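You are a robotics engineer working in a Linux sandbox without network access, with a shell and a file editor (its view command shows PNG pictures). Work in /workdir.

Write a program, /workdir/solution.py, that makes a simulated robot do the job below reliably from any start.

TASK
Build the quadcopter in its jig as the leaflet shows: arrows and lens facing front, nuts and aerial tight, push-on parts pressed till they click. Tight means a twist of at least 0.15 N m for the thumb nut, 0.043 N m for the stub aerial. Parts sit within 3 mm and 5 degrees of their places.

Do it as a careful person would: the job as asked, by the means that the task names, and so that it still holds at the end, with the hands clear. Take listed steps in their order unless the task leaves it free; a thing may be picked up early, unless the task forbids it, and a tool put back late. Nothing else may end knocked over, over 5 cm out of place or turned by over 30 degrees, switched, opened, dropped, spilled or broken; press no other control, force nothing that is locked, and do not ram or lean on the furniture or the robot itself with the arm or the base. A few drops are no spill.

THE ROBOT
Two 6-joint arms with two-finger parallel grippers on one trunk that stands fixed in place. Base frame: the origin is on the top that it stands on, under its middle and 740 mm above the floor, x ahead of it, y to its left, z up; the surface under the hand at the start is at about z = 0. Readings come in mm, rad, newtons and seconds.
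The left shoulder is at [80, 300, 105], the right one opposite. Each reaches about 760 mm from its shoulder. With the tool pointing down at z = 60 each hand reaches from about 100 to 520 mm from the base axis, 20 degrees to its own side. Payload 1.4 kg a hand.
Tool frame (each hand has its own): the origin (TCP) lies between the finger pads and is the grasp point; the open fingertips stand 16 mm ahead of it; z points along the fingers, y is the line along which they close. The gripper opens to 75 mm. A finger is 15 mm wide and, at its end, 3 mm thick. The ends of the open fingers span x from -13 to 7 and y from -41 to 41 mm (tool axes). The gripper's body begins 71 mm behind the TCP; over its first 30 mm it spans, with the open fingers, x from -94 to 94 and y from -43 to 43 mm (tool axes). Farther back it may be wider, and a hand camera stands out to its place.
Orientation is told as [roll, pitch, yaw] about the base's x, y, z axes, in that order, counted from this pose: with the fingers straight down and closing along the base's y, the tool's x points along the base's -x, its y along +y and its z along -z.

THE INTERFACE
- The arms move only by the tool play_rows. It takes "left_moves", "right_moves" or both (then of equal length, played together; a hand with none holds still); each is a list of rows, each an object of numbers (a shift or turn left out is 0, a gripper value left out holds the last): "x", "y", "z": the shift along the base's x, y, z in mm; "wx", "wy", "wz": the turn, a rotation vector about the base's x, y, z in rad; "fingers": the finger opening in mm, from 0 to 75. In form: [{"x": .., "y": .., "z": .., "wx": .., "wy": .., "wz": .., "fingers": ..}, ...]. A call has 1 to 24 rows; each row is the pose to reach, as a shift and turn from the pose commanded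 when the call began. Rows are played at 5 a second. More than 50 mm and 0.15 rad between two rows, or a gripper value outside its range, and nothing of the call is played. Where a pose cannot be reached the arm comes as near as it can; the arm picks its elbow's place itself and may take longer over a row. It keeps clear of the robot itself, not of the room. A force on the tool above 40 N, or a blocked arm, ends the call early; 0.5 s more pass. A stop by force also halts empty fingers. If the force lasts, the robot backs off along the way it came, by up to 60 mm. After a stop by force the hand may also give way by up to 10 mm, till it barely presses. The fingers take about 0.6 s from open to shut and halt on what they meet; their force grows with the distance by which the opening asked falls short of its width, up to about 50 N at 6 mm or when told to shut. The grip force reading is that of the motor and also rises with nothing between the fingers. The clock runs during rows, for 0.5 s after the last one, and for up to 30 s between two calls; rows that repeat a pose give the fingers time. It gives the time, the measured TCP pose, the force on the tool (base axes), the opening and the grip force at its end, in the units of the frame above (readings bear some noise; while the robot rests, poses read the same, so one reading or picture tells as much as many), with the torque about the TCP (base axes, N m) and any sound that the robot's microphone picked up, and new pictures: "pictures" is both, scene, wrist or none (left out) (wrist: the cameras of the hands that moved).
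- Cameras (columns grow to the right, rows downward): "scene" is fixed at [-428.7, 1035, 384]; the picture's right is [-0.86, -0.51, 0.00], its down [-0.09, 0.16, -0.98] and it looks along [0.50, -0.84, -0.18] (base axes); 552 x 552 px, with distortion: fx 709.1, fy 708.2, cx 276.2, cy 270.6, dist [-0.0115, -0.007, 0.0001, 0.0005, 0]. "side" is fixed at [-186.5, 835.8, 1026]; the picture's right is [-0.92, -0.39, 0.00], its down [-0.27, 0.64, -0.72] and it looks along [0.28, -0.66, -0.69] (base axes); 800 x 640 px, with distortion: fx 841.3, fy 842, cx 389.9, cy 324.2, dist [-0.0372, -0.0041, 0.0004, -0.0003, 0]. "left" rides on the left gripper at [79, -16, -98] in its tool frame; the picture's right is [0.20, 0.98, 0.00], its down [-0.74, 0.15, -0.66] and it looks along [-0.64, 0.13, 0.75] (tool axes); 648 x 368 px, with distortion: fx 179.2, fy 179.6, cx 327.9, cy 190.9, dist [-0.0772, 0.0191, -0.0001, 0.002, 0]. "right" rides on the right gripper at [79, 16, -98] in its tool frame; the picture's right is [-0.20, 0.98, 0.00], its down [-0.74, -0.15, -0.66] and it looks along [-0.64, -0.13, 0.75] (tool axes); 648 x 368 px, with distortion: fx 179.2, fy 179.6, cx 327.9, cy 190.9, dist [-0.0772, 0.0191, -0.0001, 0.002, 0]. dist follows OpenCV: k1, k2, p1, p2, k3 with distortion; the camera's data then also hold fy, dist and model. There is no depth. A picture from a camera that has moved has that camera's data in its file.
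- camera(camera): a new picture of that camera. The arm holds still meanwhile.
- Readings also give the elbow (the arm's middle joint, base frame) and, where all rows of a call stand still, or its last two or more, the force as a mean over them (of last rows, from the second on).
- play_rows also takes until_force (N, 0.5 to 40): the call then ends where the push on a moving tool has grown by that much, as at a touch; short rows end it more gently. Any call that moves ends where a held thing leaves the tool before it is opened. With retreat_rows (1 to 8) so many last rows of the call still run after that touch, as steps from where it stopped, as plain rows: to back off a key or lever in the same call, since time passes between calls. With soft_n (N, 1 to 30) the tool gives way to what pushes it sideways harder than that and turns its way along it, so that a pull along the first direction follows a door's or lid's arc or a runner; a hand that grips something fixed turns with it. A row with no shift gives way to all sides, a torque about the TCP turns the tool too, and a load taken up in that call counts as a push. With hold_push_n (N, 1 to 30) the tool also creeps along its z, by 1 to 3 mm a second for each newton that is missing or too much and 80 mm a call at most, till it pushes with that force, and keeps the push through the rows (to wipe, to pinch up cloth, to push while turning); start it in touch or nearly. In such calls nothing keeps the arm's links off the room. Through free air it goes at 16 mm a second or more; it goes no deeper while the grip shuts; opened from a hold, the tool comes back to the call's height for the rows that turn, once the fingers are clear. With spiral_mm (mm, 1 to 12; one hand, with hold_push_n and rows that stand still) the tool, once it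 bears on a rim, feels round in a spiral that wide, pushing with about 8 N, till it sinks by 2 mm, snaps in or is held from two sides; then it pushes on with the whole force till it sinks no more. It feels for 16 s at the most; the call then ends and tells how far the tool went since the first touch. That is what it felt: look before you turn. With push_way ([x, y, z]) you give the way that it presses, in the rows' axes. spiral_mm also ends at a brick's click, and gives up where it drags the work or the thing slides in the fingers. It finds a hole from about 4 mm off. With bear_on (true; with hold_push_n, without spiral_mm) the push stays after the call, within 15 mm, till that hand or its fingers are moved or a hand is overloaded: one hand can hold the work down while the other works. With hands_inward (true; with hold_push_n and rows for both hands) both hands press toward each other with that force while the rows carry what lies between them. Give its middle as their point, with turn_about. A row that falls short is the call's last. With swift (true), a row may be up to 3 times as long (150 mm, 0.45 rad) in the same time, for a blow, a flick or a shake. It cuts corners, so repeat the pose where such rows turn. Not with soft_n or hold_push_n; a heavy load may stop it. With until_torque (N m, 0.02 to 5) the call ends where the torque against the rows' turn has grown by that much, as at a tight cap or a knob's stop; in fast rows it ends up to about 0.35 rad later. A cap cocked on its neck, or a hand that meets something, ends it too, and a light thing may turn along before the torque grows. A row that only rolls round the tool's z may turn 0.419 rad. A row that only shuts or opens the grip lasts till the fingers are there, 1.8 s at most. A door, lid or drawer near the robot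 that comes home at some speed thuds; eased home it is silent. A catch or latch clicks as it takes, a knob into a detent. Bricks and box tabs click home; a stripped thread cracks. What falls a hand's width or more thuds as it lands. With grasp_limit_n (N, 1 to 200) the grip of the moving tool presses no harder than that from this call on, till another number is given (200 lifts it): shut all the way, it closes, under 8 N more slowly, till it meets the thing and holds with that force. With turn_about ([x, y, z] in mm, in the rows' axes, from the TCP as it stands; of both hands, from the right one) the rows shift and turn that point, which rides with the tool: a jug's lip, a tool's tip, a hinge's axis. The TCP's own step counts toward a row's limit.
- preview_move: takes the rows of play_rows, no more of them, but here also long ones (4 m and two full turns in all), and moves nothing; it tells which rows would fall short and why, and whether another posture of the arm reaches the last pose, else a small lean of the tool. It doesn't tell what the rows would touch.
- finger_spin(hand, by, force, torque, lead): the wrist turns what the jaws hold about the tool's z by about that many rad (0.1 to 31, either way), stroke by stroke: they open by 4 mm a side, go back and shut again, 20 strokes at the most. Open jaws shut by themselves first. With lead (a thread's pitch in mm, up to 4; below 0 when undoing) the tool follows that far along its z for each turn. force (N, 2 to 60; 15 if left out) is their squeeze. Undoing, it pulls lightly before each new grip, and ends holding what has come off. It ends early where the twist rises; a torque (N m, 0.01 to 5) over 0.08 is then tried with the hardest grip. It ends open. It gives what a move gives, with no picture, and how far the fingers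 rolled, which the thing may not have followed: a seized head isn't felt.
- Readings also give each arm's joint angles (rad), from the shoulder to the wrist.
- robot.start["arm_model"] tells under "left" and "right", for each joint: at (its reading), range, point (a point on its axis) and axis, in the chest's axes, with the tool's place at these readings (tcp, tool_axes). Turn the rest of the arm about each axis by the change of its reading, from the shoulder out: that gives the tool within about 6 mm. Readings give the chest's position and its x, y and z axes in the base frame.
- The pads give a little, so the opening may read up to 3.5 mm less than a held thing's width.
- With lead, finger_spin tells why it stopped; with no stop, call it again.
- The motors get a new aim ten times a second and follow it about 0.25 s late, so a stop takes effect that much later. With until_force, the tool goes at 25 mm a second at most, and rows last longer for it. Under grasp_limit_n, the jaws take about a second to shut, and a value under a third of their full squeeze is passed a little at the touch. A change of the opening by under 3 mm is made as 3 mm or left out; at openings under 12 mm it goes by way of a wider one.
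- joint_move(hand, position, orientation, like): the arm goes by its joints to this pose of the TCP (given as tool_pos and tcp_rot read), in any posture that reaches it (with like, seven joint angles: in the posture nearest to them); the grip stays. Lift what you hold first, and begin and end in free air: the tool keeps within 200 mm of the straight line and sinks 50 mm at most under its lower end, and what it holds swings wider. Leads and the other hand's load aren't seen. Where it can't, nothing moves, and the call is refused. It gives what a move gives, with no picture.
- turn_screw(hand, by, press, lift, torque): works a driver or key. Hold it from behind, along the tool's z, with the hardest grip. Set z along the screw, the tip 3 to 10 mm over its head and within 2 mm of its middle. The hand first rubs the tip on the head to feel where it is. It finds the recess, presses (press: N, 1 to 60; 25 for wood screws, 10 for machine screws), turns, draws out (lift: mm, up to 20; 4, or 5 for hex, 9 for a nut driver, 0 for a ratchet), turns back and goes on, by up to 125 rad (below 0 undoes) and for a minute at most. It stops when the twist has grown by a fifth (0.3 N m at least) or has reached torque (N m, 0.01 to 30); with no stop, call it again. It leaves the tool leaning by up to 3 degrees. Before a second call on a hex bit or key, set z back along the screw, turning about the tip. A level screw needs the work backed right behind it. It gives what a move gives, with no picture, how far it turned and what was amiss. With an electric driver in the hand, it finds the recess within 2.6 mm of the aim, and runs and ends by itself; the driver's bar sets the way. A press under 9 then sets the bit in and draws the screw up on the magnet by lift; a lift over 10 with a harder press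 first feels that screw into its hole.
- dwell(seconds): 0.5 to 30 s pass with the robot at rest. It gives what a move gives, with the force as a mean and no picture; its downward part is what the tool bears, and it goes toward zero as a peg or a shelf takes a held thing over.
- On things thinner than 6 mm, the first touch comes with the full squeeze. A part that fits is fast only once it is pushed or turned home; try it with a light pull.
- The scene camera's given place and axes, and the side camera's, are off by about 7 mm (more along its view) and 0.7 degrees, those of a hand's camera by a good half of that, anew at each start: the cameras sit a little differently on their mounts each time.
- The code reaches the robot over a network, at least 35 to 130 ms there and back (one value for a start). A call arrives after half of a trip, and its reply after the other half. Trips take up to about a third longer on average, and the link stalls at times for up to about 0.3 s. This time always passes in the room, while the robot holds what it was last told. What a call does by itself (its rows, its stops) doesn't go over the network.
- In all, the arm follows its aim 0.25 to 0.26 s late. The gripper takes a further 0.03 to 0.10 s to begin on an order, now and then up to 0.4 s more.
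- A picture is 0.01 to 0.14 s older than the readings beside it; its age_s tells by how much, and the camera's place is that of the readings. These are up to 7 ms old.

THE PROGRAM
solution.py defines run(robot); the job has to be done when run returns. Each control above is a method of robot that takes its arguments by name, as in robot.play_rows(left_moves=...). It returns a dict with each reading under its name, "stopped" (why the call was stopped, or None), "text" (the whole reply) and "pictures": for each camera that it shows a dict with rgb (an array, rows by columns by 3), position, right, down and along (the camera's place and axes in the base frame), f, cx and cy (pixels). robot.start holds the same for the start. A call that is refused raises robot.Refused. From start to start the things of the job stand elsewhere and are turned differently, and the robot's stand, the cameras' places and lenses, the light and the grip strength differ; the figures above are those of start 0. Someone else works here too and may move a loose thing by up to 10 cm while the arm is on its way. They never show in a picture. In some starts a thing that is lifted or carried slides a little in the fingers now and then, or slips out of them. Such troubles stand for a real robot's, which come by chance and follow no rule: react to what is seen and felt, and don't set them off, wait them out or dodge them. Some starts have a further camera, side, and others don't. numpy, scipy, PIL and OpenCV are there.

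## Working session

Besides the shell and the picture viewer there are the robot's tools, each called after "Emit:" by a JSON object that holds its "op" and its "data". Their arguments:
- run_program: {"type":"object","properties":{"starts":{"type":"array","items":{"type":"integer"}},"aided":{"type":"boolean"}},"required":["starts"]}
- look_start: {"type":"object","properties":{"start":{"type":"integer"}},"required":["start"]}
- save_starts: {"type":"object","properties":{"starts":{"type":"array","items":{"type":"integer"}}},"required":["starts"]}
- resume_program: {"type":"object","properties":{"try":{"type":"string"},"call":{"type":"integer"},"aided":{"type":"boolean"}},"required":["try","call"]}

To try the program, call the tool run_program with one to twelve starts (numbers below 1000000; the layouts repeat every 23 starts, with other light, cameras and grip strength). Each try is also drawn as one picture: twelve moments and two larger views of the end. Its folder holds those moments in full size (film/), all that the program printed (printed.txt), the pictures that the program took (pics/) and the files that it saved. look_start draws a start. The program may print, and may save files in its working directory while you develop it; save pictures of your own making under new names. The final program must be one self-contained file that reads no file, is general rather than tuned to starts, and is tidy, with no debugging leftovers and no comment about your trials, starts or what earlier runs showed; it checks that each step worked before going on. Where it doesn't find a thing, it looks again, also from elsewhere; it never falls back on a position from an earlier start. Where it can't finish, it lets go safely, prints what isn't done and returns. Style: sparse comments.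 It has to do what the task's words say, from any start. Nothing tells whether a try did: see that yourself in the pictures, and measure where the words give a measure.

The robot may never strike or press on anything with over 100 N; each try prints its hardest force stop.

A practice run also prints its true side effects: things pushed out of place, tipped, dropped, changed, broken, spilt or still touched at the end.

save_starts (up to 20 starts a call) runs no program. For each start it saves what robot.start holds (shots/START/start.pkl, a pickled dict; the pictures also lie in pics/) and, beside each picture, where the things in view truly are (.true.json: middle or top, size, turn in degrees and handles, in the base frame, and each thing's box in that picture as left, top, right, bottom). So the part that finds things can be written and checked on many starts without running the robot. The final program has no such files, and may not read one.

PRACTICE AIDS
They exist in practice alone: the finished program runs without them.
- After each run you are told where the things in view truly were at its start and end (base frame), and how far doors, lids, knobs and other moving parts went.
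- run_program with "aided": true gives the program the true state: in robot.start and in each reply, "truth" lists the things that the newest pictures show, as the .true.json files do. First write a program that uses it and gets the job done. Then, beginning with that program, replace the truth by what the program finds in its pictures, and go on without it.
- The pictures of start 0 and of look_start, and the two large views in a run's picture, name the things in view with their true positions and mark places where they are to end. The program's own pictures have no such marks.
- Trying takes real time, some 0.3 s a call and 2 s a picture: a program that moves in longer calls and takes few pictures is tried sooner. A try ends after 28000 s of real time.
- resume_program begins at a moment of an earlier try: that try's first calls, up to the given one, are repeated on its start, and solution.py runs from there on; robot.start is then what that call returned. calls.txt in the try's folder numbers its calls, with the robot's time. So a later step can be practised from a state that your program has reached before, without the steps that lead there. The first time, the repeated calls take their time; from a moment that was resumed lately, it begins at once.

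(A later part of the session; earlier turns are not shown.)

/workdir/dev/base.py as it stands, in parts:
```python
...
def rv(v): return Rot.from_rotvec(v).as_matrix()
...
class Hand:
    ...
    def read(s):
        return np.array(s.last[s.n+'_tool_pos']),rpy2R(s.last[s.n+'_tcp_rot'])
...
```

View /workdir/pics/a.png

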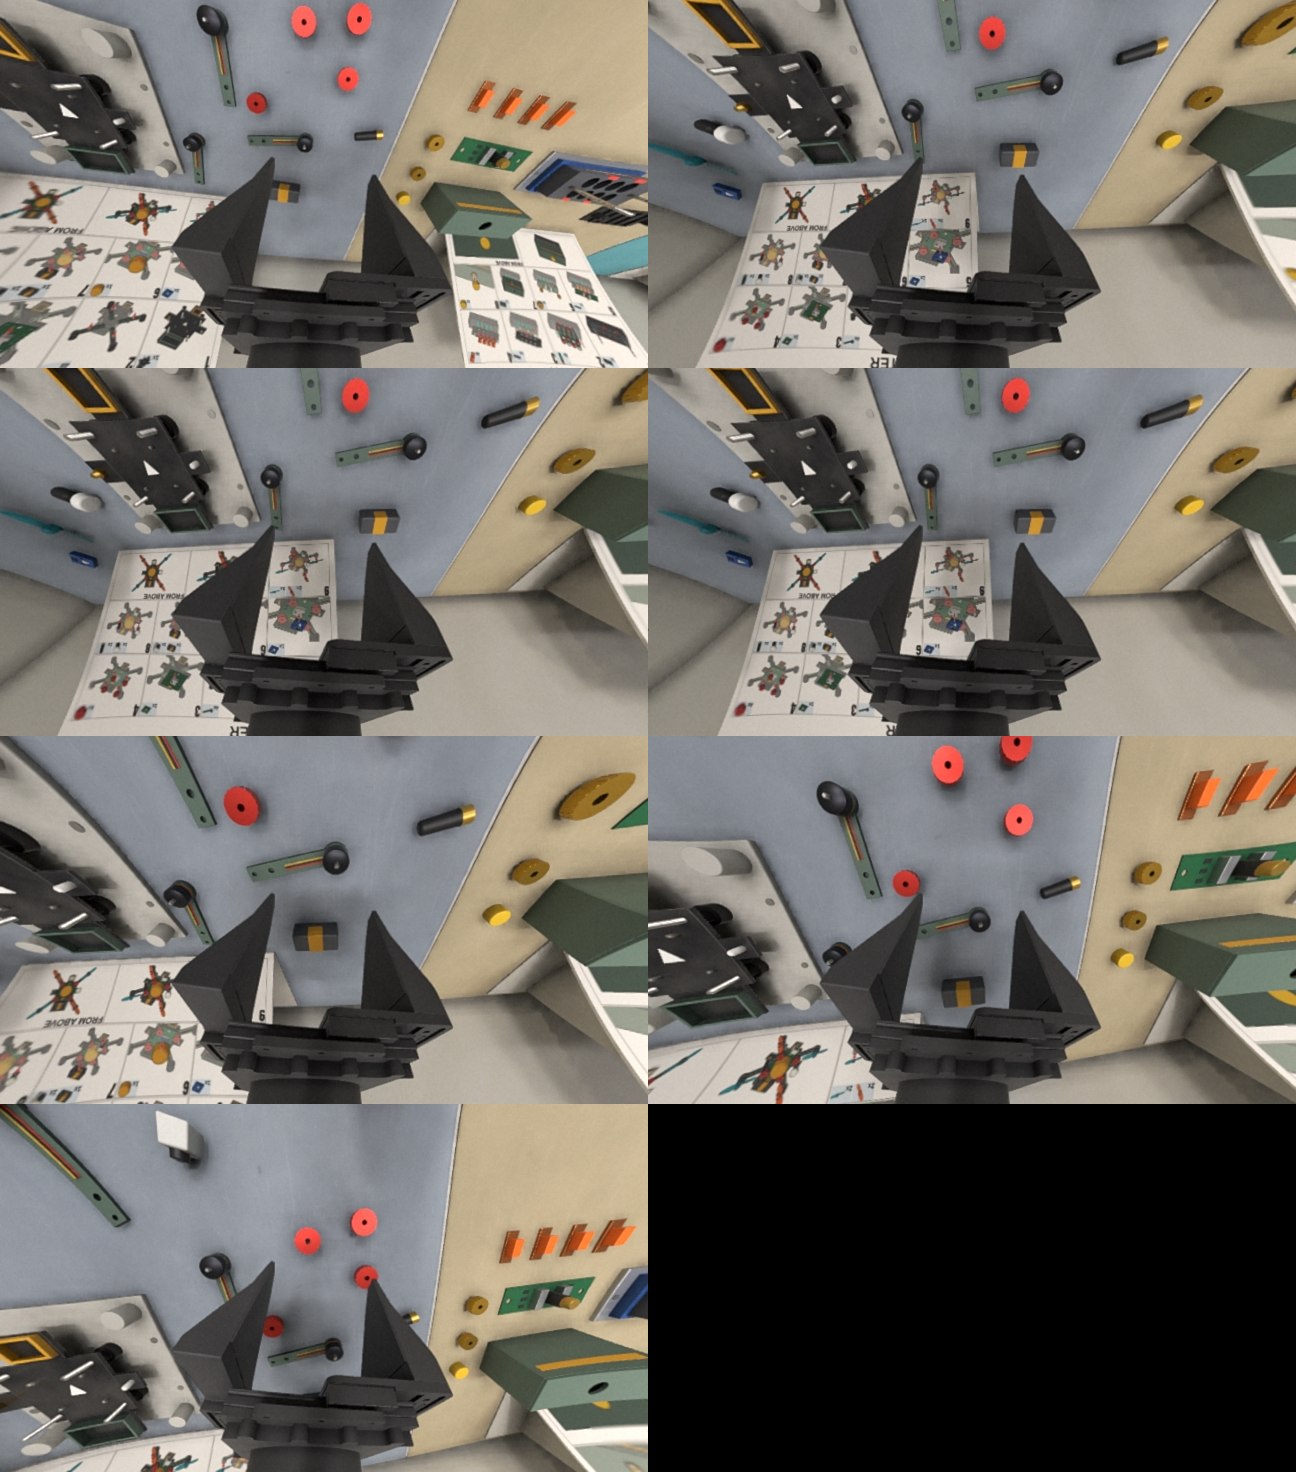

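View /workdir/runs/003_start0/film.png

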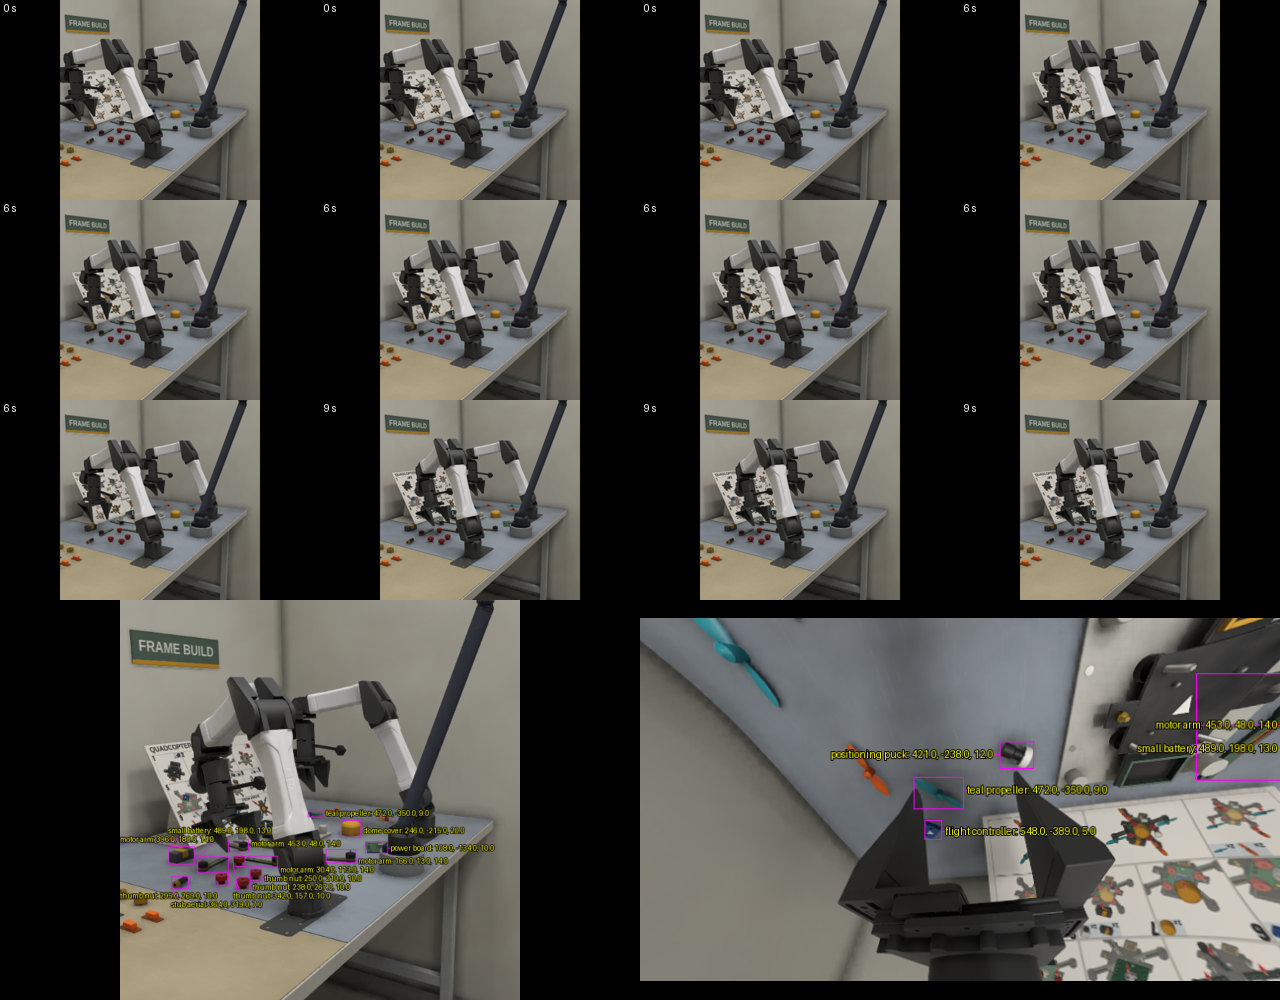

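```bash
cd /workdir; cat > dev/k1.py <<'EOF'
import pickle,numpy as np
exec(open('dev/base.py').read())
np.set_printoptions(precision=3,suppress=True,linewidth=150)
def fk(m,q):
    R=np.eye(3);t=np.zeros(3)
    pts=[];ax=[]
    for i in range(7):
        a=np.array(m['axis'][i]);p=np.array(m['point'][i])
        pts.append(R@p+t);ax.append(R@a)
        if i==2: continue
        Ri=rv(a/np.linalg.norm(a)*(q[i]-m['at'][i]))
        t=t+R@(p-Ri@p);R=R@Ri
    return R@np.array(m['tcp'])+t+[0,0,105],R@np.array(m['tool_axes']).T,np.array(pts)+[0,0,105],np.array(ax)
for s in [0,2,9]:
    d=pickle.load(open(f'shots/{s}/start.pkl','rb'))
    for h in ['left','right']:
        m=d['arm_model'][h]
        p,R,pts,ax=fk(m,[0,0,0,np.pi/2,np.pi/2,np.pi/2,0])
        print(s,h,p,R.round(3).tolist());print(pts.round(1).tolist());print(ax.round(3).tolist())
for s in range(26):
    d=pickle.load(open(f'shots/{s}/start.pkl','rb'))
    print(s,d['left_tool_pos'],d['right_tool_pos'],d['chest position'],list(d['pictures']), d['pictures']['left']['f'],d['pictures']['left']['cx'],d['pictures']['right']['dist'][0])
EOF
python3 dev/k1.py
```

```text
0 left [281.038 299.977 188.739] [[-1.0, 0.0, -0.0], [0.0, 1.0, 0.0], [0.0, 0.0, -1.0]]
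[[60.0, 300.0, 64.1], [80.0, 299.9, 105.0], [80.0, 299.9, 105.0], [80.0, 300.0, 369.0], [325.0, 300.0, 429.0], [364.5, 300.0, 355.0], [325.0, 300.0, 319.8]]
[[0.0, 0.0, -1.0], [0.0, 1.0, 0.0], [0.0, 0.0, 0.0], [0.0, 1.0, 0.0], [0.0, 1.0, 0.0], [1.0, -0.0, -0.0], [0.0, -0.0, 1.0]]
0 right [ 281.005 -299.989  188.784] [[-1.0, -0.0, -0.0], [0.0, 1.0, 0.0], [0.0, 0.0, -1.0]]
[[60.0, -300.0, 64.1], [80.0, -300.0, 105.0], [80.0, -300.0, 105.0], [80.0, -300.0, 369.0], [325.0, -300.0, 429.0], [364.4, -300.1, 355.1], [325.0, -300.1, 319.8]]
[[0.0, 0.0, 1.0], [0.0, 1.0, 0.0], [0.0, 0.0, 0.0], [0.0, 1.0, 0.0], [0.0, 1.0, 0.0], [-1.0, 0.0, -0.0], [-0.0, 0.0, -1.0]]
2 left [281.052 299.966 188.721] [[-1.0, 0.0, -0.0], [-0.0, 1.0, 0.0], [0.0, 0.0, -1.0]]
[[60.0, 300.0, 64.1], [80.0, 300.0, 105.0], [80.0, 300.0, 105.0], [80.0, 300.0, 369.0], [325.0, 299.9, 429.0], [364.5, 300.0, 355.0], [325.0, 300.0, 319.7]]
[[0.0, 0.0, -1.0], [0.0, 1.0, 0.0], [0.0, 0.0, 0.0], [0.0, 1.0, 0.0], [0.0, 1.0, 0.0], [1.0, -0.0, -0.0], [0.0, -0.0, 1.0]]
2 right [ 280.985 -299.973  188.742] [[-1.0, -0.0, 0.0], [-0.0, 1.0, 0.0], [-0.0, -0.0, -1.0]]
[[60.0, -300.0, 64.1], [80.0, -300.0, 105.0], [80.0, -300.0, 105.0], [80.0, -300.0, 369.0], [325.1, -300.0, 429.0], [364.5, -300.0, 355.0], [325.0, -300.0, 319.7]]
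[[0.0, 0.0, 1.0], [-0.0, 1.0, 0.0], [0.0, 0.0, 0.0], [-0.0, 1.0, 0.0], [-0.0, 1.0, 0.0], [-1.0, -0.0, 0.0], [0.0, 0.0, -1.0]]
9 left [280.997 299.992 188.738] [[-1.0, -0.0, 0.0], [-0.0, 1.0, 0.0], [-0.0, 0.0, -1.0]]
[[60.0, 300.0, 64.1], [80.0, 300.0, 105.0], [80.0, 300.0, 105.0], [79.9, 300.0, 369.0], [325.0, 300.0, 429.0], [364.5, 300.0, 355.1], [325.0, 300.0, 319.7]]
[[0.0, 0.0, -1.0], [-0.0, 1.0, 0.0], [0.0, 0.0, 0.0], [-0.0, 1.0, 0.0], [-0.0, 1.0, 0.0], [1.0, 0.0, 0.0], [-0.0, -0.0, 1.0]]
9 right [ 281.02  -300.01   188.704] [[-1.0, 0.0, -0.0], [0.0, 1.0, -0.0], [0.0, 0.0, -1.0]]
[[60.0, -300.0, 64.1], [80.0, -299.9, 105.0], [80.0, -299.9, 105.0], [80.0, -299.9, 369.0], [325.0, -300.0, 429.1], [364.5, -300.0, 355.0], [325.0, -300.0, 319.7]]
[[0.0, 0.0, 1.0], [0.0, 1.0, 0.0], [0.0, 0.0, 0.0], [0.0, 1.0, 0.0], [0.0, 1.0, 0.0], [-1.0, 0.0, 0.0], [-0.0, -0.0, -1.0]]
0 [398.6, 297.0, 109.8] [398.8, -297.1, 119.3] [-0.0, 0.0, 105.0] ['scene', 'right', 'left', 'side'] 179.2 327.9 -0.0772
1 [398.6, 296.2, 106.6] [399.8, -296.6, 126.9] [-0.1, -0.0, 104.9] ['scene', 'right', 'left', 'side'] 179.2 327.9 -0.0772
2 [188.2, 528.5, 115.8] [395.4, -297.1, 123.0] [0.0, -0.1, 105.1] ['scene', 'right', 'left', 'side'] 179.2 327.9 -0.0772
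3 [398.0, 296.7, 107.3] [399.9, -296.1, 116.6] [-0.0, -0.2, 104.9] ['scene', 'right', 'left', 'side'] 179.2 327.9 -0.0772
4 [396.6, 296.3, 112.3] [399.5, -296.0, 118.9] [-0.1, -0.1, 105.1] ['scene', 'right', 'left', 'side'] 179.2 327.9 -0.0772
5 [399.5, 296.1, 104.6] [398.7, -296.1, 118.5] [0.0, -0.0, 105.1] ['scene', 'right', 'left', 'side'] 179.2 327.9 -0.0772
6 [396.6, 296.3, 120.5] [397.0, -296.7, 126.4] [-0.1, 0.1, 104.9] ['scene', 'right', 'left', 'side'] 179.2 327.9 -0.0772
7 [399.2, 296.2, 114.8] [396.7, -296.9, 120.3] [-0.1, 0.0, 105.1] ['scene', 'right', 'left', 'side'] 179.2 327.9 -0.0772
8 [398.8, 296.0, 110.8] [399.0, -296.5, 118.6] [-0.0, 0.1, 104.9] ['scene', 'right', 'left', 'side'] 179.2 327.9 -0.0772
9 [392.5, 297.0, 105.6] [399.0, -296.5, 120.0] [0.0, 0.1, 104.9] ['scene', 'right', 'left', 'side'] 179.2 327.9 -0.0772
10 [397.8, 296.9, 112.7] [397.8, -296.4, 119.9] [-0.1, -0.1, 105.1] ['scene', 'right', 'left', 'side'] 179.2 327.9 -0.0772
11 [397.0, 296.4, 115.0] [395.5, -297.1, 122.0] [-0.1, -0.1, 104.9] ['scene', 'right', 'left', 'side'] 179.2 327.9 -0.0772
12 [212.3, 514.4, 109.3] [399.4, -296.8, 117.0] [-0.0, -0.1, 105.0] ['scene', 'right', 'left', 'side'] 179.2 327.9 -0.0772
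13 [398.5, 296.5, 112.5] [399.4, -296.8, 119.0] [0.1, -0.0, 105.1] ['scene', 'right', 'left', 'side'] 179.2 327.9 -0.0772
14 [397.5, 296.4, 111.6] [398.5, -297.1, 118.7] [0.1, -0.1, 105.0] ['scene', 'right', 'left', 'side'] 179.2 327.9 -0.0772
15 [232.8, 498.9, 110.1] [399.3, -295.9, 118.6] [-0.1, 0.0, 104.9] ['scene', 'right', 'left', 'side'] 179.2 327.9 -0.0772
16 [398.9, 297.0, 108.6] [398.6, -296.3, 119.1] [-0.0, 0.0, 105.0] ['scene', 'right', 'left', 'side'] 179.2 327.9 -0.0772
17 [397.0, 296.2, 110.9] [399.3, -296.8, 117.8] [0.0, 0.2, 105.1] ['scene', 'right', 'left', 'side'] 179.2 327.9 -0.0772
18 [398.0, 296.5, 112.4] [398.7, -296.7, 118.9] [0.0, -0.1, 105.1] ['scene', 'right', 'left', 'side'] 179.2 327.9 -0.0772
19 [398.2, 296.7, 123.9] [397.1, -296.8, 126.0] [-0.1, -0.0, 105.0] ['scene', 'right', 'left', 'side'] 179.2 327.9 -0.0772
20 [399.3, 296.8, 111.9] [397.5, -296.6, 118.9] [0.1, 0.1, 104.9] ['scene', 'right', 'left', 'side'] 179.2 327.9 -0.0772
21 [397.1, 296.6, 114.2] [396.5, -296.9, 121.5] [0.0, 0.1, 105.0] ['scene', 'right', 'left', 'side'] 179.2 327.9 -0.0772
22 [398.7, 296.0, 103.9] [399.9, -295.9, 126.8] [-0.0, 0.1, 105.0] ['scene', 'right', 'left', 'side'] 179.2 327.9 -0.0772
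23 [398.8, 296.7, 112.4] [398.9, -296.9, 119.0] [-0.1, 0.0, 104.8] ['scene', 'right', 'left', 'side'] 179.2 327.9 -0.0772
24 [399.0, 296.5, 107.3] [399.3, -296.8, 127.1] [-0.1, -0.0, 104.8] ['scene', 'right', 'left', 'side'] 179.2 327.9 -0.0772
25 [188.1, 528.4, 115.4] [395.5, -297.2, 123.0] [0.0, 0.1, 104.9] ['scene', 'right', 'left', 'side'] 179.2 327.9 -0.0772
```

```bash
cd /workdir; cat > dev/base.py <<'EOF'
import numpy as np, cv2, json, pickle
from scipy.spatial.transform import Rotation as Rot
np.set_printoptions(precision=2,suppress=True,linewidth=170)
DOWN=np.diag([-1.,1.,-1.])
def rpy2R(r): return Rot.from_euler('xyz',r).as_matrix()@DOWN
def R2rpy(R): return Rot.from_matrix(R@DOWN.T).as_euler('xyz')
def rv(v): return Rot.from_rotvec(v).as_matrix()
def logR(R): return Rot.from_matrix(R).as_rotvec()
def Rz(a): return rv([0,0,a])
def Ry(a): return rv([0,a,0])
def Rx(a): return rv([a,0,0])
BASE={'left':np.array([60.,300,0]),'right':np.array([60.,-300,0])}
LO=np.array([-2.58,-1.536,0.035,-1.536,0.035,-2.059]); HI=np.array([2.58,2.059,3.054,1.536,3.107,2.059])
def ik(n,p,R):
    W=p-44*R[:,0]-166.3*R[:,2]-BASE[n]
    a1=np.arctan2(W[1],W[0])
    ph,b,c=Rot.from_matrix(Rz(-a1)@R@DOWN).as_euler('YXZ')
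    u=np.hypot(W[0],W[1])+74*np.sin(ph)-20; v=W[2]+74*np.cos(ph)-105
    d=np.hypot(u,v); l1,l2=264.,np.hypot(245,60)
    if d>l1+l2-1 or d<40: return None
    a2=np.arctan2(u,v)-np.arccos((l1*l1+d*d-l2*l2)/(2*l1*d))
    a3=np.pi-np.arccos((l1*l1+l2*l2-d*d)/(2*l1*l2))+np.arctan2(60,245)
    return np.array([a1,a2,a3,ph+np.pi-a2-a3,np.pi/2-b,-c])
def margin(n,p,R):
    q=ik(n,np.array(p,float),R)
    return -9 if q is None else min((q-LO).min(),(HI-q).min())
class Cam:
    def __init__(s,d):
        s.p=np.array(d['position'],float); s.R=np.array([d['right'],d['down'],d['along']],float).T
        u,_,vt=np.linalg.svd(s.R); s.R=u@vt
        s.K=np.array([[d['f'],0,d['cx']],[0,d['fy'],d['cy']],[0,0,1.]]); s.dist=np.array(d['dist'],float)
        s.rgb=d.get('rgb')
    def proj(s,P):
        c=(np.atleast_2d(P)-s.p)@s.R
        x=c[:,0]/c[:,2]; y=c[:,1]/c[:,2]; r2=x*x+y*y; k1,k2,p1,p2,k3=s.dist
        g=1+k1*r2+k2*r2*r2
        return np.c_[(x*g+2*p1*x*y+p2*(r2+2*x*x))*s.K[0,0]+s.K[0,2],(y*g+p1*(r2+2*y*y)+2*p2*x*y)*s.K[1,1]+s.K[1,2]]
    def ray(s,uv):
        n=cv2.undistortPointsIter(np.array(uv,float).reshape(-1,1,2),s.K,s.dist,None,None,(3,50,1e-9)).reshape(-1,2)
        return np.c_[n,np.ones(len(n))]@s.R.T
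    def onz(s,uv,z=0):
        r=s.ray(uv); return s.p+r*((z-s.p[2])/r[:,2])[:,None]
def loadcam(f):
    d=json.load(open(f+'.json')); d['rgb']=cv2.imread(f+'.png')[:,:,::-1].copy(); return Cam(d)
class Hand:
    def __init__(s,robot,name):
        s.r=robot; s.n=name; s.last=robot.start
        s.p=np.array(robot.start[name+'_tool_pos']); s.R=rpy2R(robot.start[name+'_tcp_rot'])
    def read(s):
        return np.array(s.last[s.n+'_tool_pos']),rpy2R(s.last[s.n+'_tcp_rot'])
    def go(s,p=None,R=None,f=None,step=40,astep=0.14,hold=0,**kw):
        p=s.p if p is None else np.array(p,float); R=s.R if R is None else R
        d=p-s.p; w=logR(R@s.R.T)
        n=max(1,int(np.ceil(max(np.linalg.norm(d)/step,np.linalg.norm(w)/astep))))
        m=min(margin(s.n,s.p+d*i/n,rv(w*i/n)@s.R) for i in range(1,n+1))
        if m<0.01: print('UNREACHABLE',p,m); return s.last
        k=0
        while k<n:
            m=min(n-k,24-hold)
            rows=[]
            for i in list(range(1,m+1))+[m]*hold:
                a=d*i/n; b=w*i/n
                row=dict(x=a[0],y=a[1],z=a[2],wx=b[0],wy=b[1],wz=b[2])
                if f is not None: row['fingers']=f
                rows.append({k_:float(v) for k_,v in row.items()})
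            k+=m
            kk=dict(kw)
            if k<n: kk.pop('pictures',None)
            s.last=s.r.play_rows(**{s.n+'_moves':rows},**kk)
            s.p=s.p+d*m/n; s.R=rv(w*m/n)@s.R
            if s.last['stopped'] or 'out of reach' in s.last['text']: print('STOP',s.last['text']); break
        return s.last
EOF
cat > dev/k1.py <<'EOF'
exec(open('dev/base.py').read())
d=pickle.load(open('shots/0/start.pkl','rb'))
for h in ['left','right']:
    print(ik(h,np.array(d[h+'_tool_pos']),rpy2R(d[h+'_tcp_rot'])),d[h+'_joint angles'])
print(ik('left',np.array([414.2, 127.9, 153.1]),rpy2R([-0.021, -0.12, -0.234])))
c=loadcam('shots/0/pics/000_side')
print(c.onz([[278.5,232],[162,372]]))
print(c.onz([[259,140],[594,215],[420,600]]))
print(c.onz([[20+1020/4,80+765/4],[20+1336/4,80+858/4],[20+1173/4,80+1100/4]],25))
for z in [200,220,240,260]: print(c.onz([[194,100],[40,231]],z))
for r in range(100,600,40):
    print(r,[max([z for z in range(0,400,5) if margin('right',[60+r,-300,z],Ry(-pt)@DOWN)>0.03] or [-1]) for pt in [-0.3,0,0.15,0.3,0.5,0.7]])
EOF
python3 dev/k1.py; grep -A8 "380, 60" runs/003_start0/printed.txt | grep joint
```

```text
[-0.01  0.45  1.34  1.37  1.58 -0.01] [0.007, 0.447, 0.0, 1.34, 1.37, 1.566, 0.007]
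[0.01 0.46 1.28 1.43 1.57 0.01] [0.005, 0.466, 0.0, 1.278, 1.428, 1.567, 0.009]
[-0.43  0.58  0.94  1.5   1.57 -0.2 ]
[[ 538.56 -300.2     0.  ]
 [ 535.5   109.88    0.  ]]
[[ 744.16 -584.47    0.  ]
 [ -25.49 -602.75    0.  ]
 [ -10.    320.92    0.  ]]
[[ 470.43 -166.53   25.  ]
 [ 310.03 -165.43   25.  ]
 [ 309.11   -3.27   25.  ]]
[[ 754.57 -387.19  200.  ]
 [ 753.82   68.79  200.  ]]
[[ 731.78 -357.58  220.  ]
 [ 731.05   87.36  220.  ]]
[[ 709.   -327.97  240.  ]
 [ 708.28  105.93  240.  ]]
[[ 686.21 -298.36  260.  ]
 [ 685.51  124.5   260.  ]]
100 [110, 140, 155, 175, 210, 255]
140 [120, 155, 180, 205, 245, 290]
180 [120, 165, 195, 220, 265, 320]
220 [110, 170, 200, 235, 280, 335]
260 [100, 170, 205, 240, 290, 345]
300 [75, 160, 200, 240, 290, 350]
340 [45, 145, 190, 230, 290, 345]
380 [-1, 120, 170, 215, 280, 335]
420 [-1, 85, 140, 195, 260, 320]
460 [-1, 25, 100, 160, 235, 295]
500 [-1, -1, 25, 110, 190, 260]
540 [-1, -1, -1, 15, 135, 215]
580 [-1, -1, -1, -1, 50, 160]
left_joint angles: [0.431, 0.583, 0.0, 0.939, 1.496, 1.574, 0.195]
```

```bash
cd /workdir; cat > dev/e1.py <<'EOF'
def run(robot):
    H=Hand(robot,'right')
    H.go([380,-280,150],Ry(-0.3)@DOWN)
    n=np.array([-0.847,0,0.531]); u=np.array([0.531,0,0.847]); o=np.array([537,0,0.])
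    for i,(h,y) in enumerate([(h,y) for h,ys in [(60,[-230,-95,40]),(130,[40,-60,-140,-230]),(200,[-230,-140,-60,40])] for y in ys]):
        p=o+u*(h+35)+n*50+[0,y,0]
        R=Ry(-0.95)@DOWN
        r=H.go(p,R,pictures='wrist',hold=1); print(p,r['right_tool_pos'],r['right_tcp_rot'],r['right_force'])
    H.go([400,-100,200],Ry(-0.5)@DOWN)
    # jig from all round
    c=np.array([390,-85,0.])
    for yaw in [-1.2,-0.6,0,0.6,1.2,1.8,2.3]:
        R=Rz(yaw)@DOWN
        p=c+Rz(yaw)@[45,0,85]
        if yaw==-1.2: H.go(p+[0,0,30],R)
        r=H.go(p,R,pictures='wrist',hold=1); print(p,r['right_tool_pos'],r['right_tcp_rot'],r['right_force'])
EOF
cat dev/base.py dev/e1.py > solution.py
```

```text
(no output)
```

Emit:
{"op": "run_program", "data": {"starts": [0]}}

```text
start 0: the program ran to its end; ended at 27 s after 15 calls; force stops 0; side effects: none; picture: runs/004_start0/film.png
truly, at the start (base frame, mm): motor arm middle [304.0, 113.0, 14.0], turned -177.0 degrees; motor arm middle [166.0, 13.0, 14.0], turned -161.0 degrees; motor arm middle [453.0, 48.0, 14.0], turned 169.0 degrees; motor arm middle [396.0, 188.0, 14.0], turned 98.0 degrees; power board middle [108.0, -134.0, 10.0], turned -150.0 degrees; small battery middle [489.0, 198.0, 13.0], turned 88.0 degrees; thumb nut middle [342.0, 157.0, 10.0], turned -91.0 degrees; thumb nut middle [250.0, 210.0, 10.0], turned -90.0 degrees; thumb nut middle [295.0, 269.0, 10.0], turned -129.0 degrees; thumb nut middle [238.0, 267.0, 10.0], turned -121.0 degrees; flight controller middle [548.0, -389.0, 5.0], turned 136.0 degrees; dome cover middle [246.0, -215.0, 20.0], turned -71.0 degrees; nose camera middle [160.0, 114.0, 12.0], turned 71.0 degrees; stub aerial middle [364.0, 319.0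, 7.0], turned -75.0 degrees; positioning puck middle [421.0, -238.0, 12.0], turned -117.0 degrees; teal propeller middle [472.0, -350.0, 9.0], turned -137.0 degrees
truly, at the end (base frame, mm): motor arm middle [304.0, 113.0, 14.0], turned -177.0 degrees; motor arm middle [166.0, 13.0, 14.0], turned -161.0 degrees; motor arm middle [453.0, 48.0, 14.0], turned 169.0 degrees; motor arm middle [396.0, 188.0, 14.0], turned 98.0 degrees; power board middle [108.0, -134.0, 10.0], turned -150.0 degrees; small battery middle [489.0, 198.0, 13.0], turned 88.0 degrees; thumb nut middle [342.0, 157.0, 10.0], turned -91.0 degrees; thumb nut middle [250.0, 210.0, 10.0], turned -90.0 degrees; thumb nut middle [295.0, 269.0, 10.0], turned -129.0 degrees; thumb nut middle [238.0, 267.0, 10.0], turned -121.0 degrees; flight controller middle [548.0, -389.0, 5.0], turned 136.0 degrees; dome cover middle [246.0, -215.0, 20.0], turned -71.0 degrees; nose camera middle [160.0, 114.0, 12.0], turned 71.0 degrees; stub aerial middle [364.0, 319.0, 7.0], turned -75.0 degrees; positioning puck middle [421.0, -238.0, 12.0], turned -117.0 degrees; teal propeller middle [472.0, -350.0, 9.0], turned -137.0 degrees
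[ 545.1  -230.    107.02] [544.7, -229.9, 110.6] [0.011, -0.951, -0.007] [-0.2, 0.1, 1.5]
[545.1  -95.   107.02] [543.9, -95.0, 109.0] [0.005, -0.953, 0.002] [-0.6, -1.0, -0.4]
[545.1   40.   107.02] [544.2, 39.3, 108.1] [0.007, -0.951, 0.0] [-1.0, -1.5, 0.0]
UNREACHABLE [582.26  40.   166.31] -9
[582.26  40.   166.31] [544.2, 39.3, 108.1] [0.007, -0.951, 0.0] [-1.0, -1.5, 0.0]
[582.26 -60.   166.31] [583.1, -60.5, 160.6] [-0.005, -0.944, 0.0] [-0.1, -0.1, -0.9]
[ 582.26 -140.    166.31] [582.8, -141.2, 163.1] [-0.004, -0.941, -0.001] [0.7, 0.4, 0.1]
[ 582.26 -230.    166.31] [582.8, -230.6, 163.7] [-0.002, -0.939, -0.002] [1.4, 0.2, 0.8]
[ 619.43 -230.    225.59] [619.3, -230.2, 227.2] [0.003, -0.953, -0.007] [-1.5, -0.8, -1.0]
[ 619.43 -140.    225.59] [619.9, -140.5, 227.8] [0.006, -0.953, 0.004] [-0.5, -0.7, 0.6]
UNREACHABLE [619.43 -60.   225.59] -9
[619.43 -60.   225.59] [619.9, -140.5, 227.8] [0.006, -0.953, 0.004] [-0.5, -0.7, 0.6]
UNREACHABLE [619.43  40.   225.59] -9
[619.43  40.   225.59] [619.9, -140.5, 227.8] [0.006, -0.953, 0.004] [-0.5, -0.7, 0.6]
[ 406.31 -126.94   85.  ] [406.1, -126.9, 85.8] [0.004, -0.002, -1.192] [0.4, 1.0, 0.2]
[ 427.14 -110.41   85.  ] [428.1, -110.6, 85.7] [0.007, 0.0, -0.606] [2.7, 0.1, 1.2]
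UNREACHABLE [435. -85.  85.] -0.00706261493862792
[435. -85.  85.] [428.1, -110.6, 85.7] [0.007, 0.0, -0.606] [2.7, 0.1, 1.2]
UNREACHABLE [427.14 -59.59  85.  ] -0.11721053655171865
[427.14 -59.59  85.  ] [428.1, -110.6, 85.7] [0.007, 0.0, -0.606] [2.7, 0.1, 1.2]
UNREACHABLE [406.31 -43.06  85.  ] 0.00016031505592772888
[406.31 -43.06  85.  ] [428.1, -110.6, 85.7] [0.007, 0.0, -0.606] [2.7, 0.1, 1.2]
[379.78 -41.18  85.  ] [379.7, -42.0, 82.7] [0.007, 0.0, 1.792] [0.4, 0.6, 0.3]
[360.02 -51.44  85.  ] [359.5, -52.3, 82.2] [0.007, -0.003, 2.295] [1.5, -0.2, 0.6]
```

```bash
cd /workdir; ls runs/004_start0/pics/*right.png | wc -l; cat > dev/m.py <<'EOF'
import sys,glob,cv2,numpy as np
# montage: m.py out cols scale crop(x0,y0,x1,y1|-) files...
out,cols,sc,crop=sys.argv[1],int(sys.argv[2]),float(sys.argv[3]),sys.argv[4]
ims=[]
for f in sys.argv[5:]:
    im=cv2.imread(f)
    if crop!='-':
        x0,y0,x1,y1=map(int,crop.split(',')); im=im[y0:y1,x0:x1]
    im=cv2.resize(im,None,fx=sc,fy=sc,interpolation=cv2.INTER_CUBIC if sc>1 else cv2.INTER_AREA)
    cv2.putText(im,f.split('/')[-1][:-4],(4,14),0,0.45,(0,255,255),1); ims.append(im)
h=max(i.shape[0] for i in ims); w=max(i.shape[1] for i in ims)
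rows=(len(ims)+cols-1)//cols
W=np.zeros((rows*h,cols*w,3),np.uint8)
for i,im in enumerate(ims): W[i//cols*h:i//cols*h+im.shape[0],i%cols*w:i%cols*w+im.shape[1]]=im
cv2.imwrite('/workdir/pics/'+out+'.png',W)
EOF
cat > dev/lf.py <<'EOF'
exec(open('dev/base.py').read())
import glob
n=np.array([-0.847,0,0.531]); u=np.array([0.531,0,0.847]); o=np.array([537,0,0.])
fs=sorted(glob.glob('runs/004_start0/pics/*right.png'))[1:9]
S=3.6
ys=np.arange(130,-320,-1/S); hs=np.arange(300,-10,-1/S)
P=o+hs[:,None,None]*u+ys[None,:,None]*np.array([0,1,0])
outs=[]
for f in fs:
    c=loadcam(f[:-4]); uv=c.proj(P.reshape(-1,3)).reshape(*P.shape[:2],2).astype(np.float32)
    outs.append(cv2.remap(c.rgb,uv[...,0],uv[...,1],cv2.INTER_CUBIC)[:,:,::-1])
    cv2.imwrite('pics/lf%d.png'%len(outs),outs[-1])
EOF
python3 dev/lf.py; python3 dev/m.py a 2 0.5 - pics/lf[1-8].png
```

```text
13
```

View /workdir/pics/a.png

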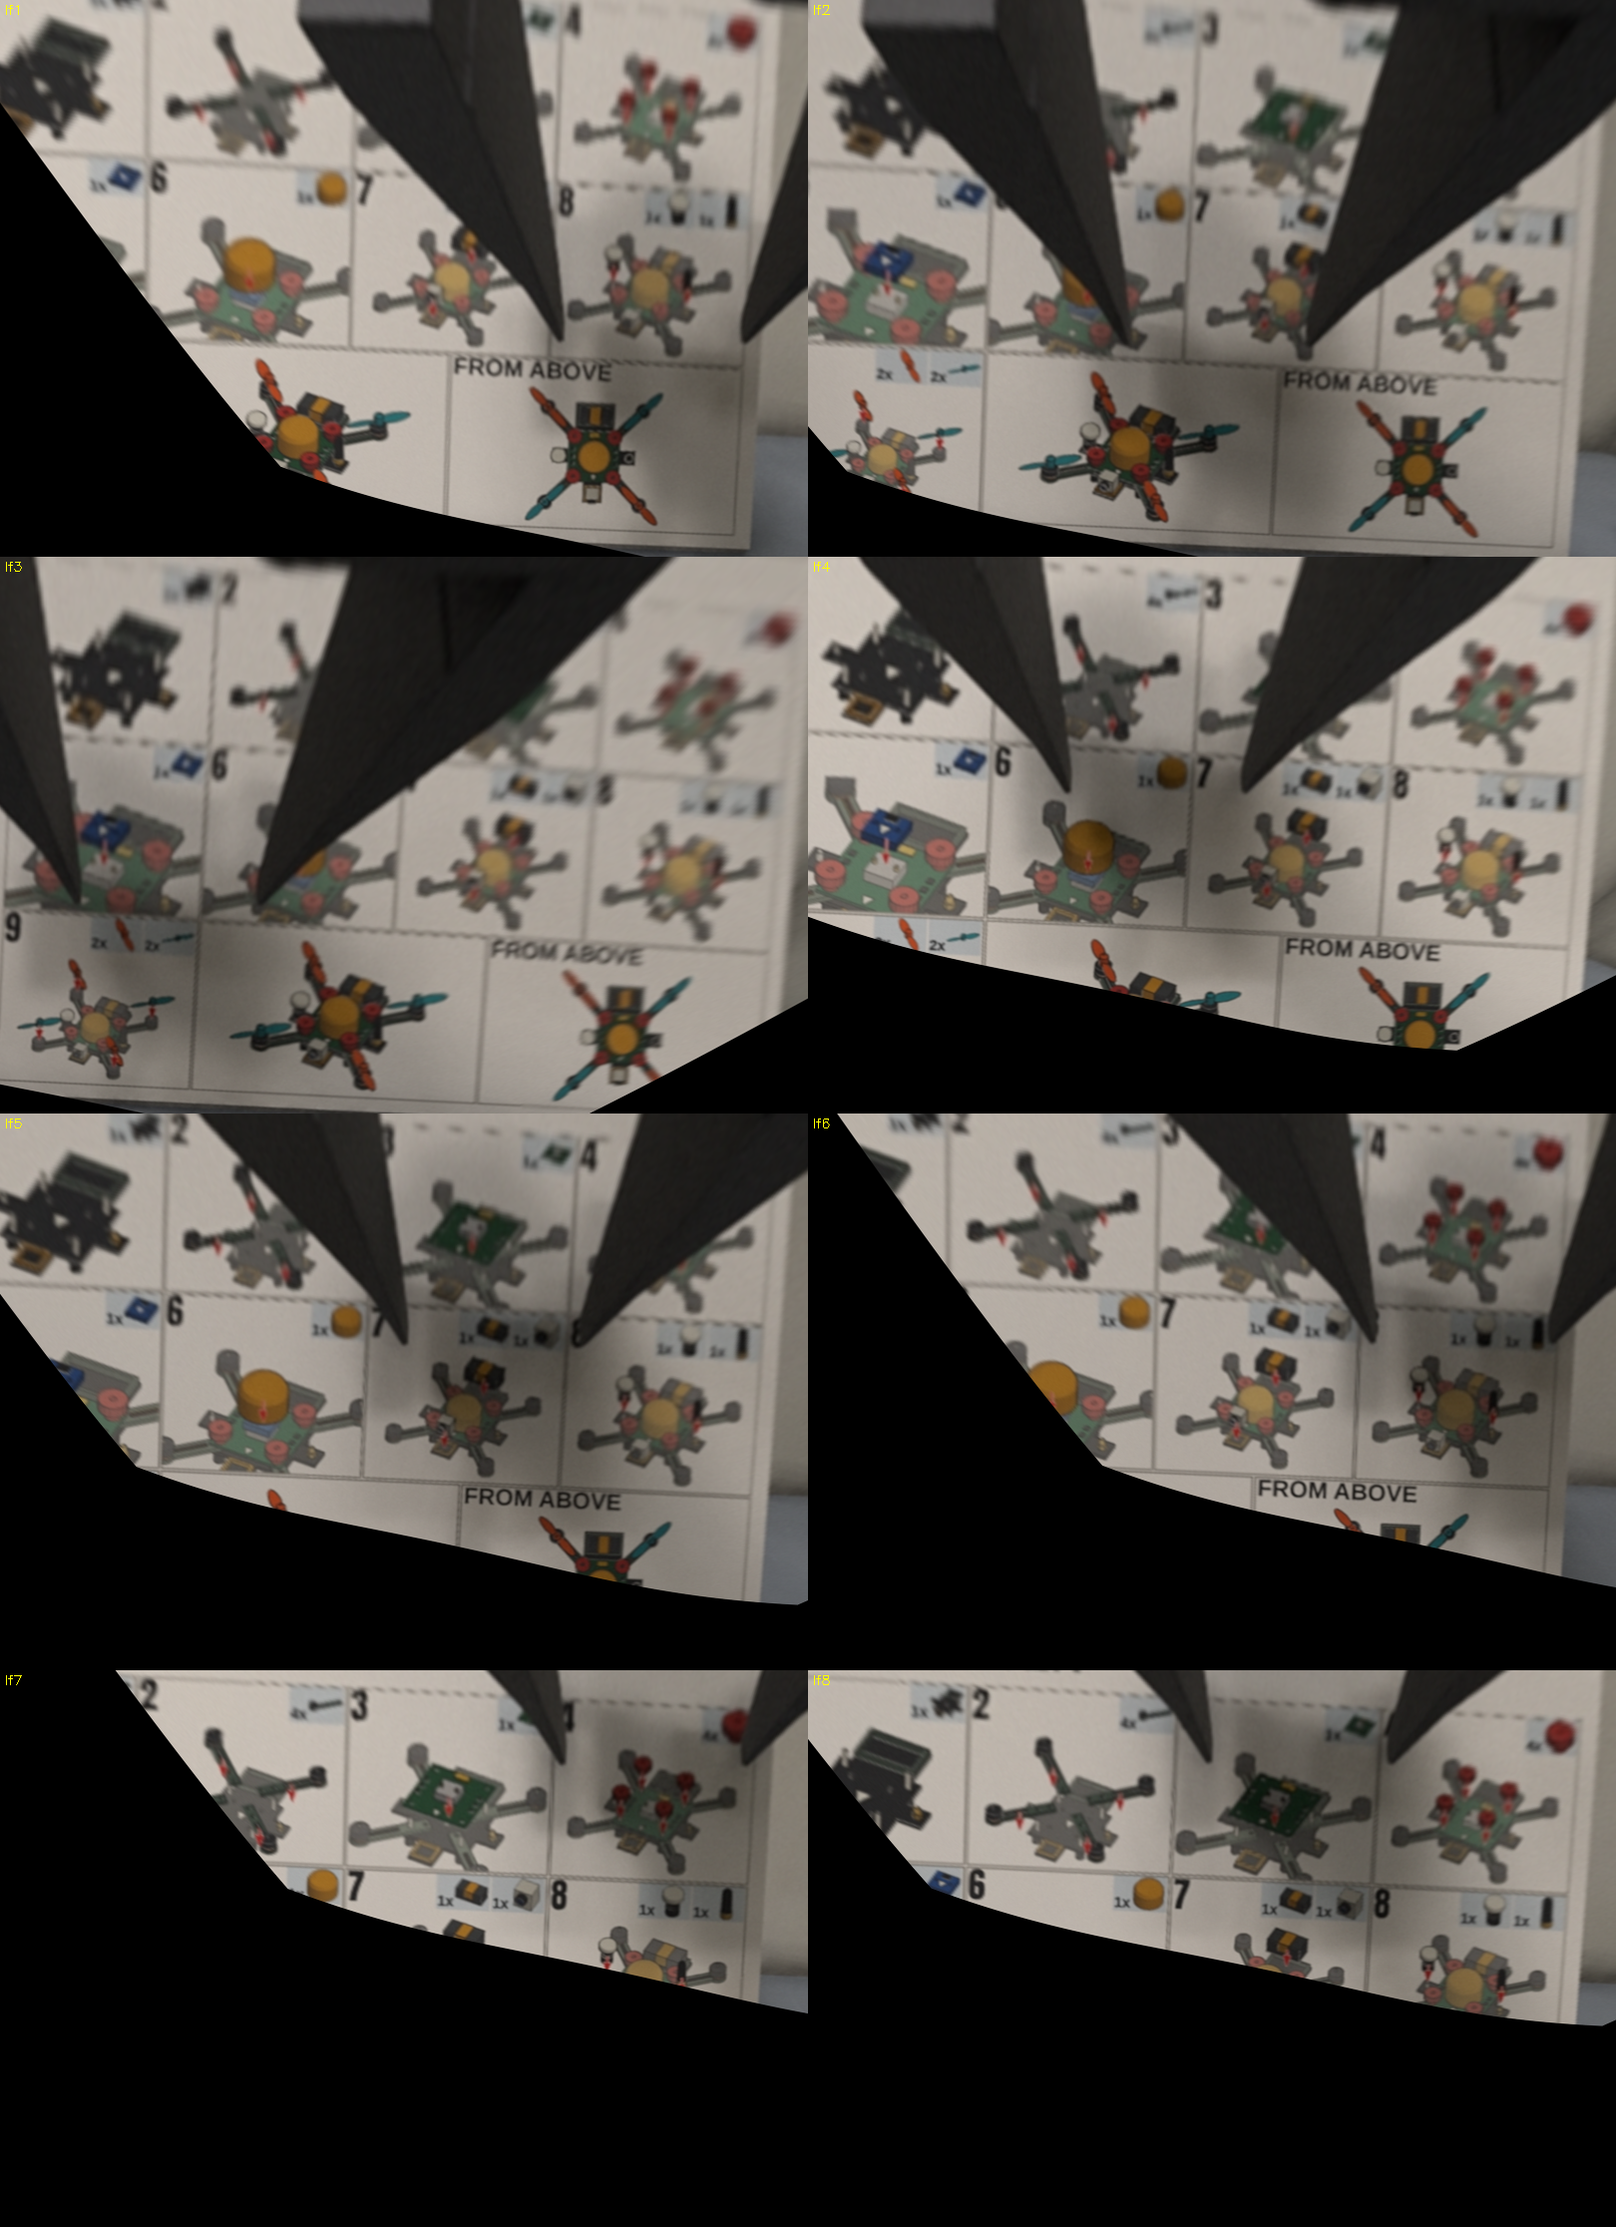

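```bash
cd /workdir; python3 dev/m.py a 2 1.3 - $(ls runs/004_start0/pics/*right.png | tail -4)
```

```text
(no output)
```

View /workdir/pics/a.png

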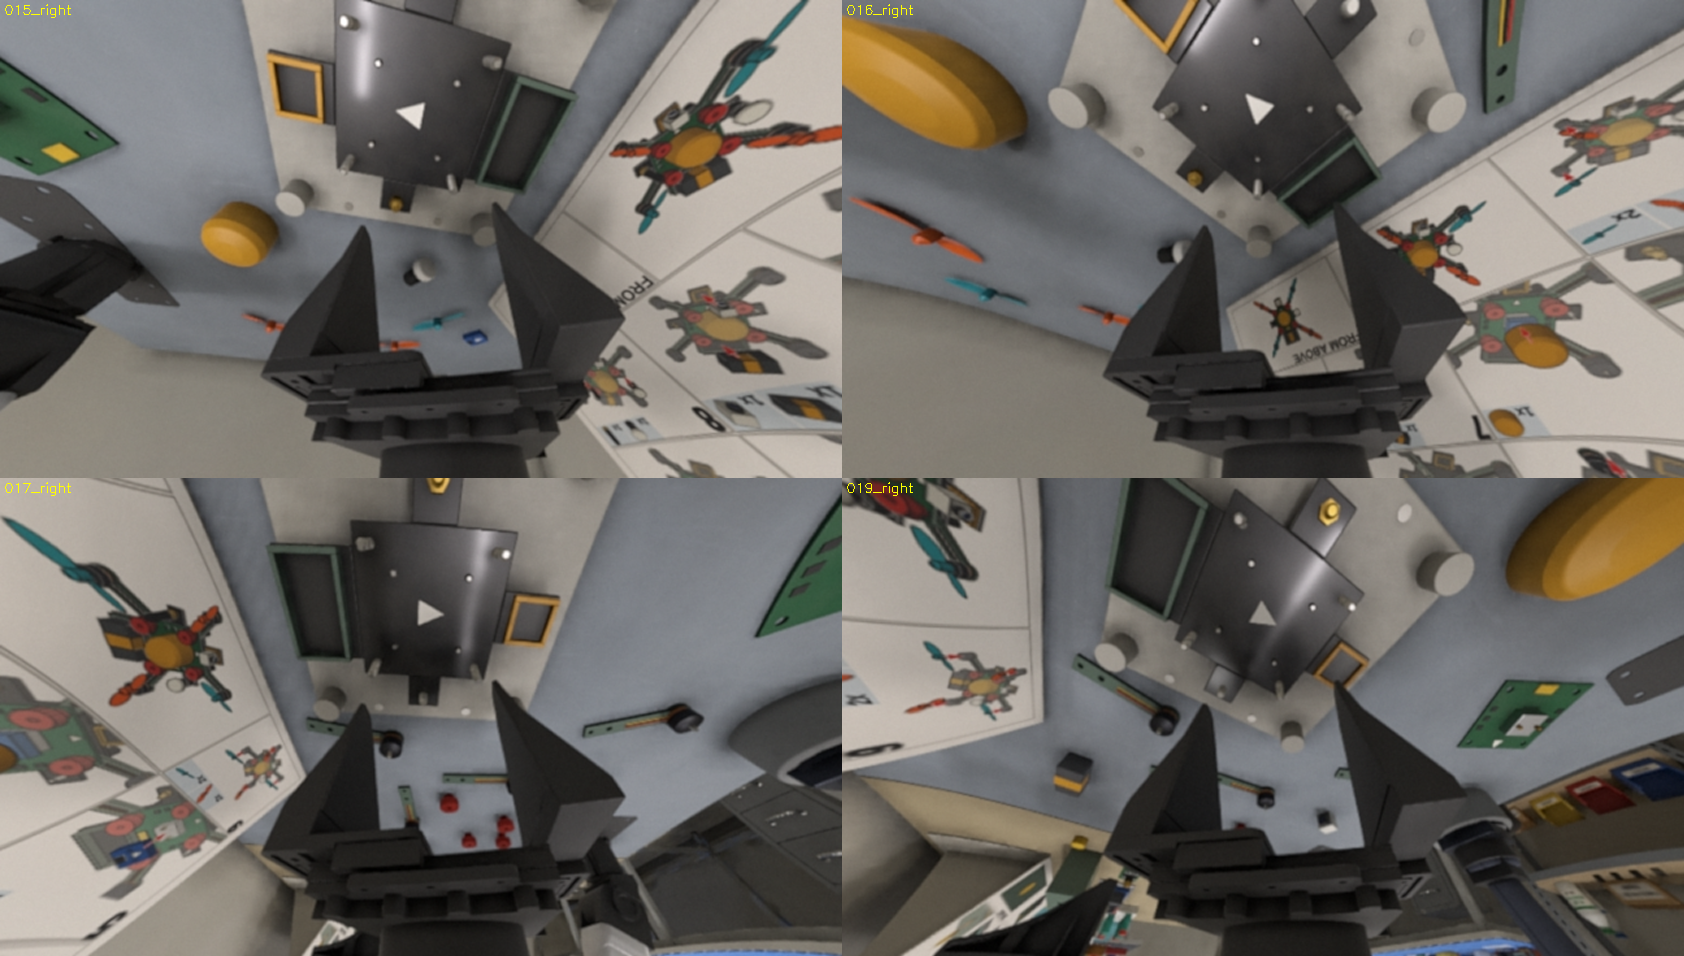

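```bash
cd /workdir; cat > dev/e1.py <<'EOF'
LOG=[]
def snap(H,tag,r=None):
    r=r or H.r.camera(camera=H.n)
    p=r['pictures'][H.n]
    LOG.append(dict(tag=tag,hand=H.n,pic=p,**{k:v for k,v in r.items() if k.startswith(('left_','right_'))}))
def run(robot):
    L=Hand(robot,'left');H=Hand(robot,'right')
    H.go([230,-200,140],Rz(0.8)@Ry(-0.4)@DOWN)
    H.go([230,-30,130],Rz(np.pi/2)@Ry(-0.87)@DOWN,hold=1)
    for yaw,f in [(0,75),(0,0),(-1.2,40),(-2.3,40)]:
        L.go([345,50,100],Rz(yaw)@DOWN,f=f,hold=3)
        snap(H,'grip')
    L.go([330,250,120],Rz(-0.3)@DOWN)
    H.go([300,-250,140],Ry(-0.2)@DOWN)
    for f in [0,15,30,50,75]:
        L.go(f=f,hold=4); H.go(f=f,hold=4); snap(L,'fing'); snap(H,'fing')
    c=np.array([390,-85,25.])
    rng=np.random.default_rng(1)
    for G,n in [(H,26),(L,14)]:
        a0=np.arctan2(*(c-BASE[G.n])[1::-1])
        for yaw in np.linspace(-1.8,1.8,n)+a0:
            for k in range(200):
                pt=rng.uniform(-0.25,0.8); ro=rng.uniform(-0.35,0.35)
                R=Rz(yaw)@Ry(-pt)@Rx(ro)@DOWN
                d=R@np.array([-0.64+0.74*0.45,rng.uniform(-0.3,0.3),0.75+0.66*0.45]); d/=np.linalg.norm(d)
                cp=c-d*rng.uniform(115,175)
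                p=cp-R@[79,0,-98]
                pts=p+np.array([[0,45,16],[0,-45,16],[-94,45,-71],[-94,-45,-71],[94,0,-90],[-140,0,-165],[-20,75,-60],[-20,-75,-60]])@R.T
                lf=(pts-[537,0,0])@[-0.847,0,0.531]
                if margin(G.n,p,R)>0.08 and pts[:,2].min()>68 and lf.min()>25 and min(margin(G.n,G.p+(p-G.p)*s,rv(logR(R@G.R.T)*s)@G.R) for s in np.linspace(0.1,1,8))>0.03: break
            else:
                print('none',G.n,yaw); continue
            r=G.go(p,R,hold=2,pictures='wrist'); snap(G,'jig',r)
        G.go([300,np.sign(BASE[G.n][1])*250,130],Ry(-0.2)@DOWN)
    pickle.dump(LOG,open('log.pkl','wb'))
EOF
cat dev/base.py dev/e1.py > solution.py
```

```text
(no output)
```

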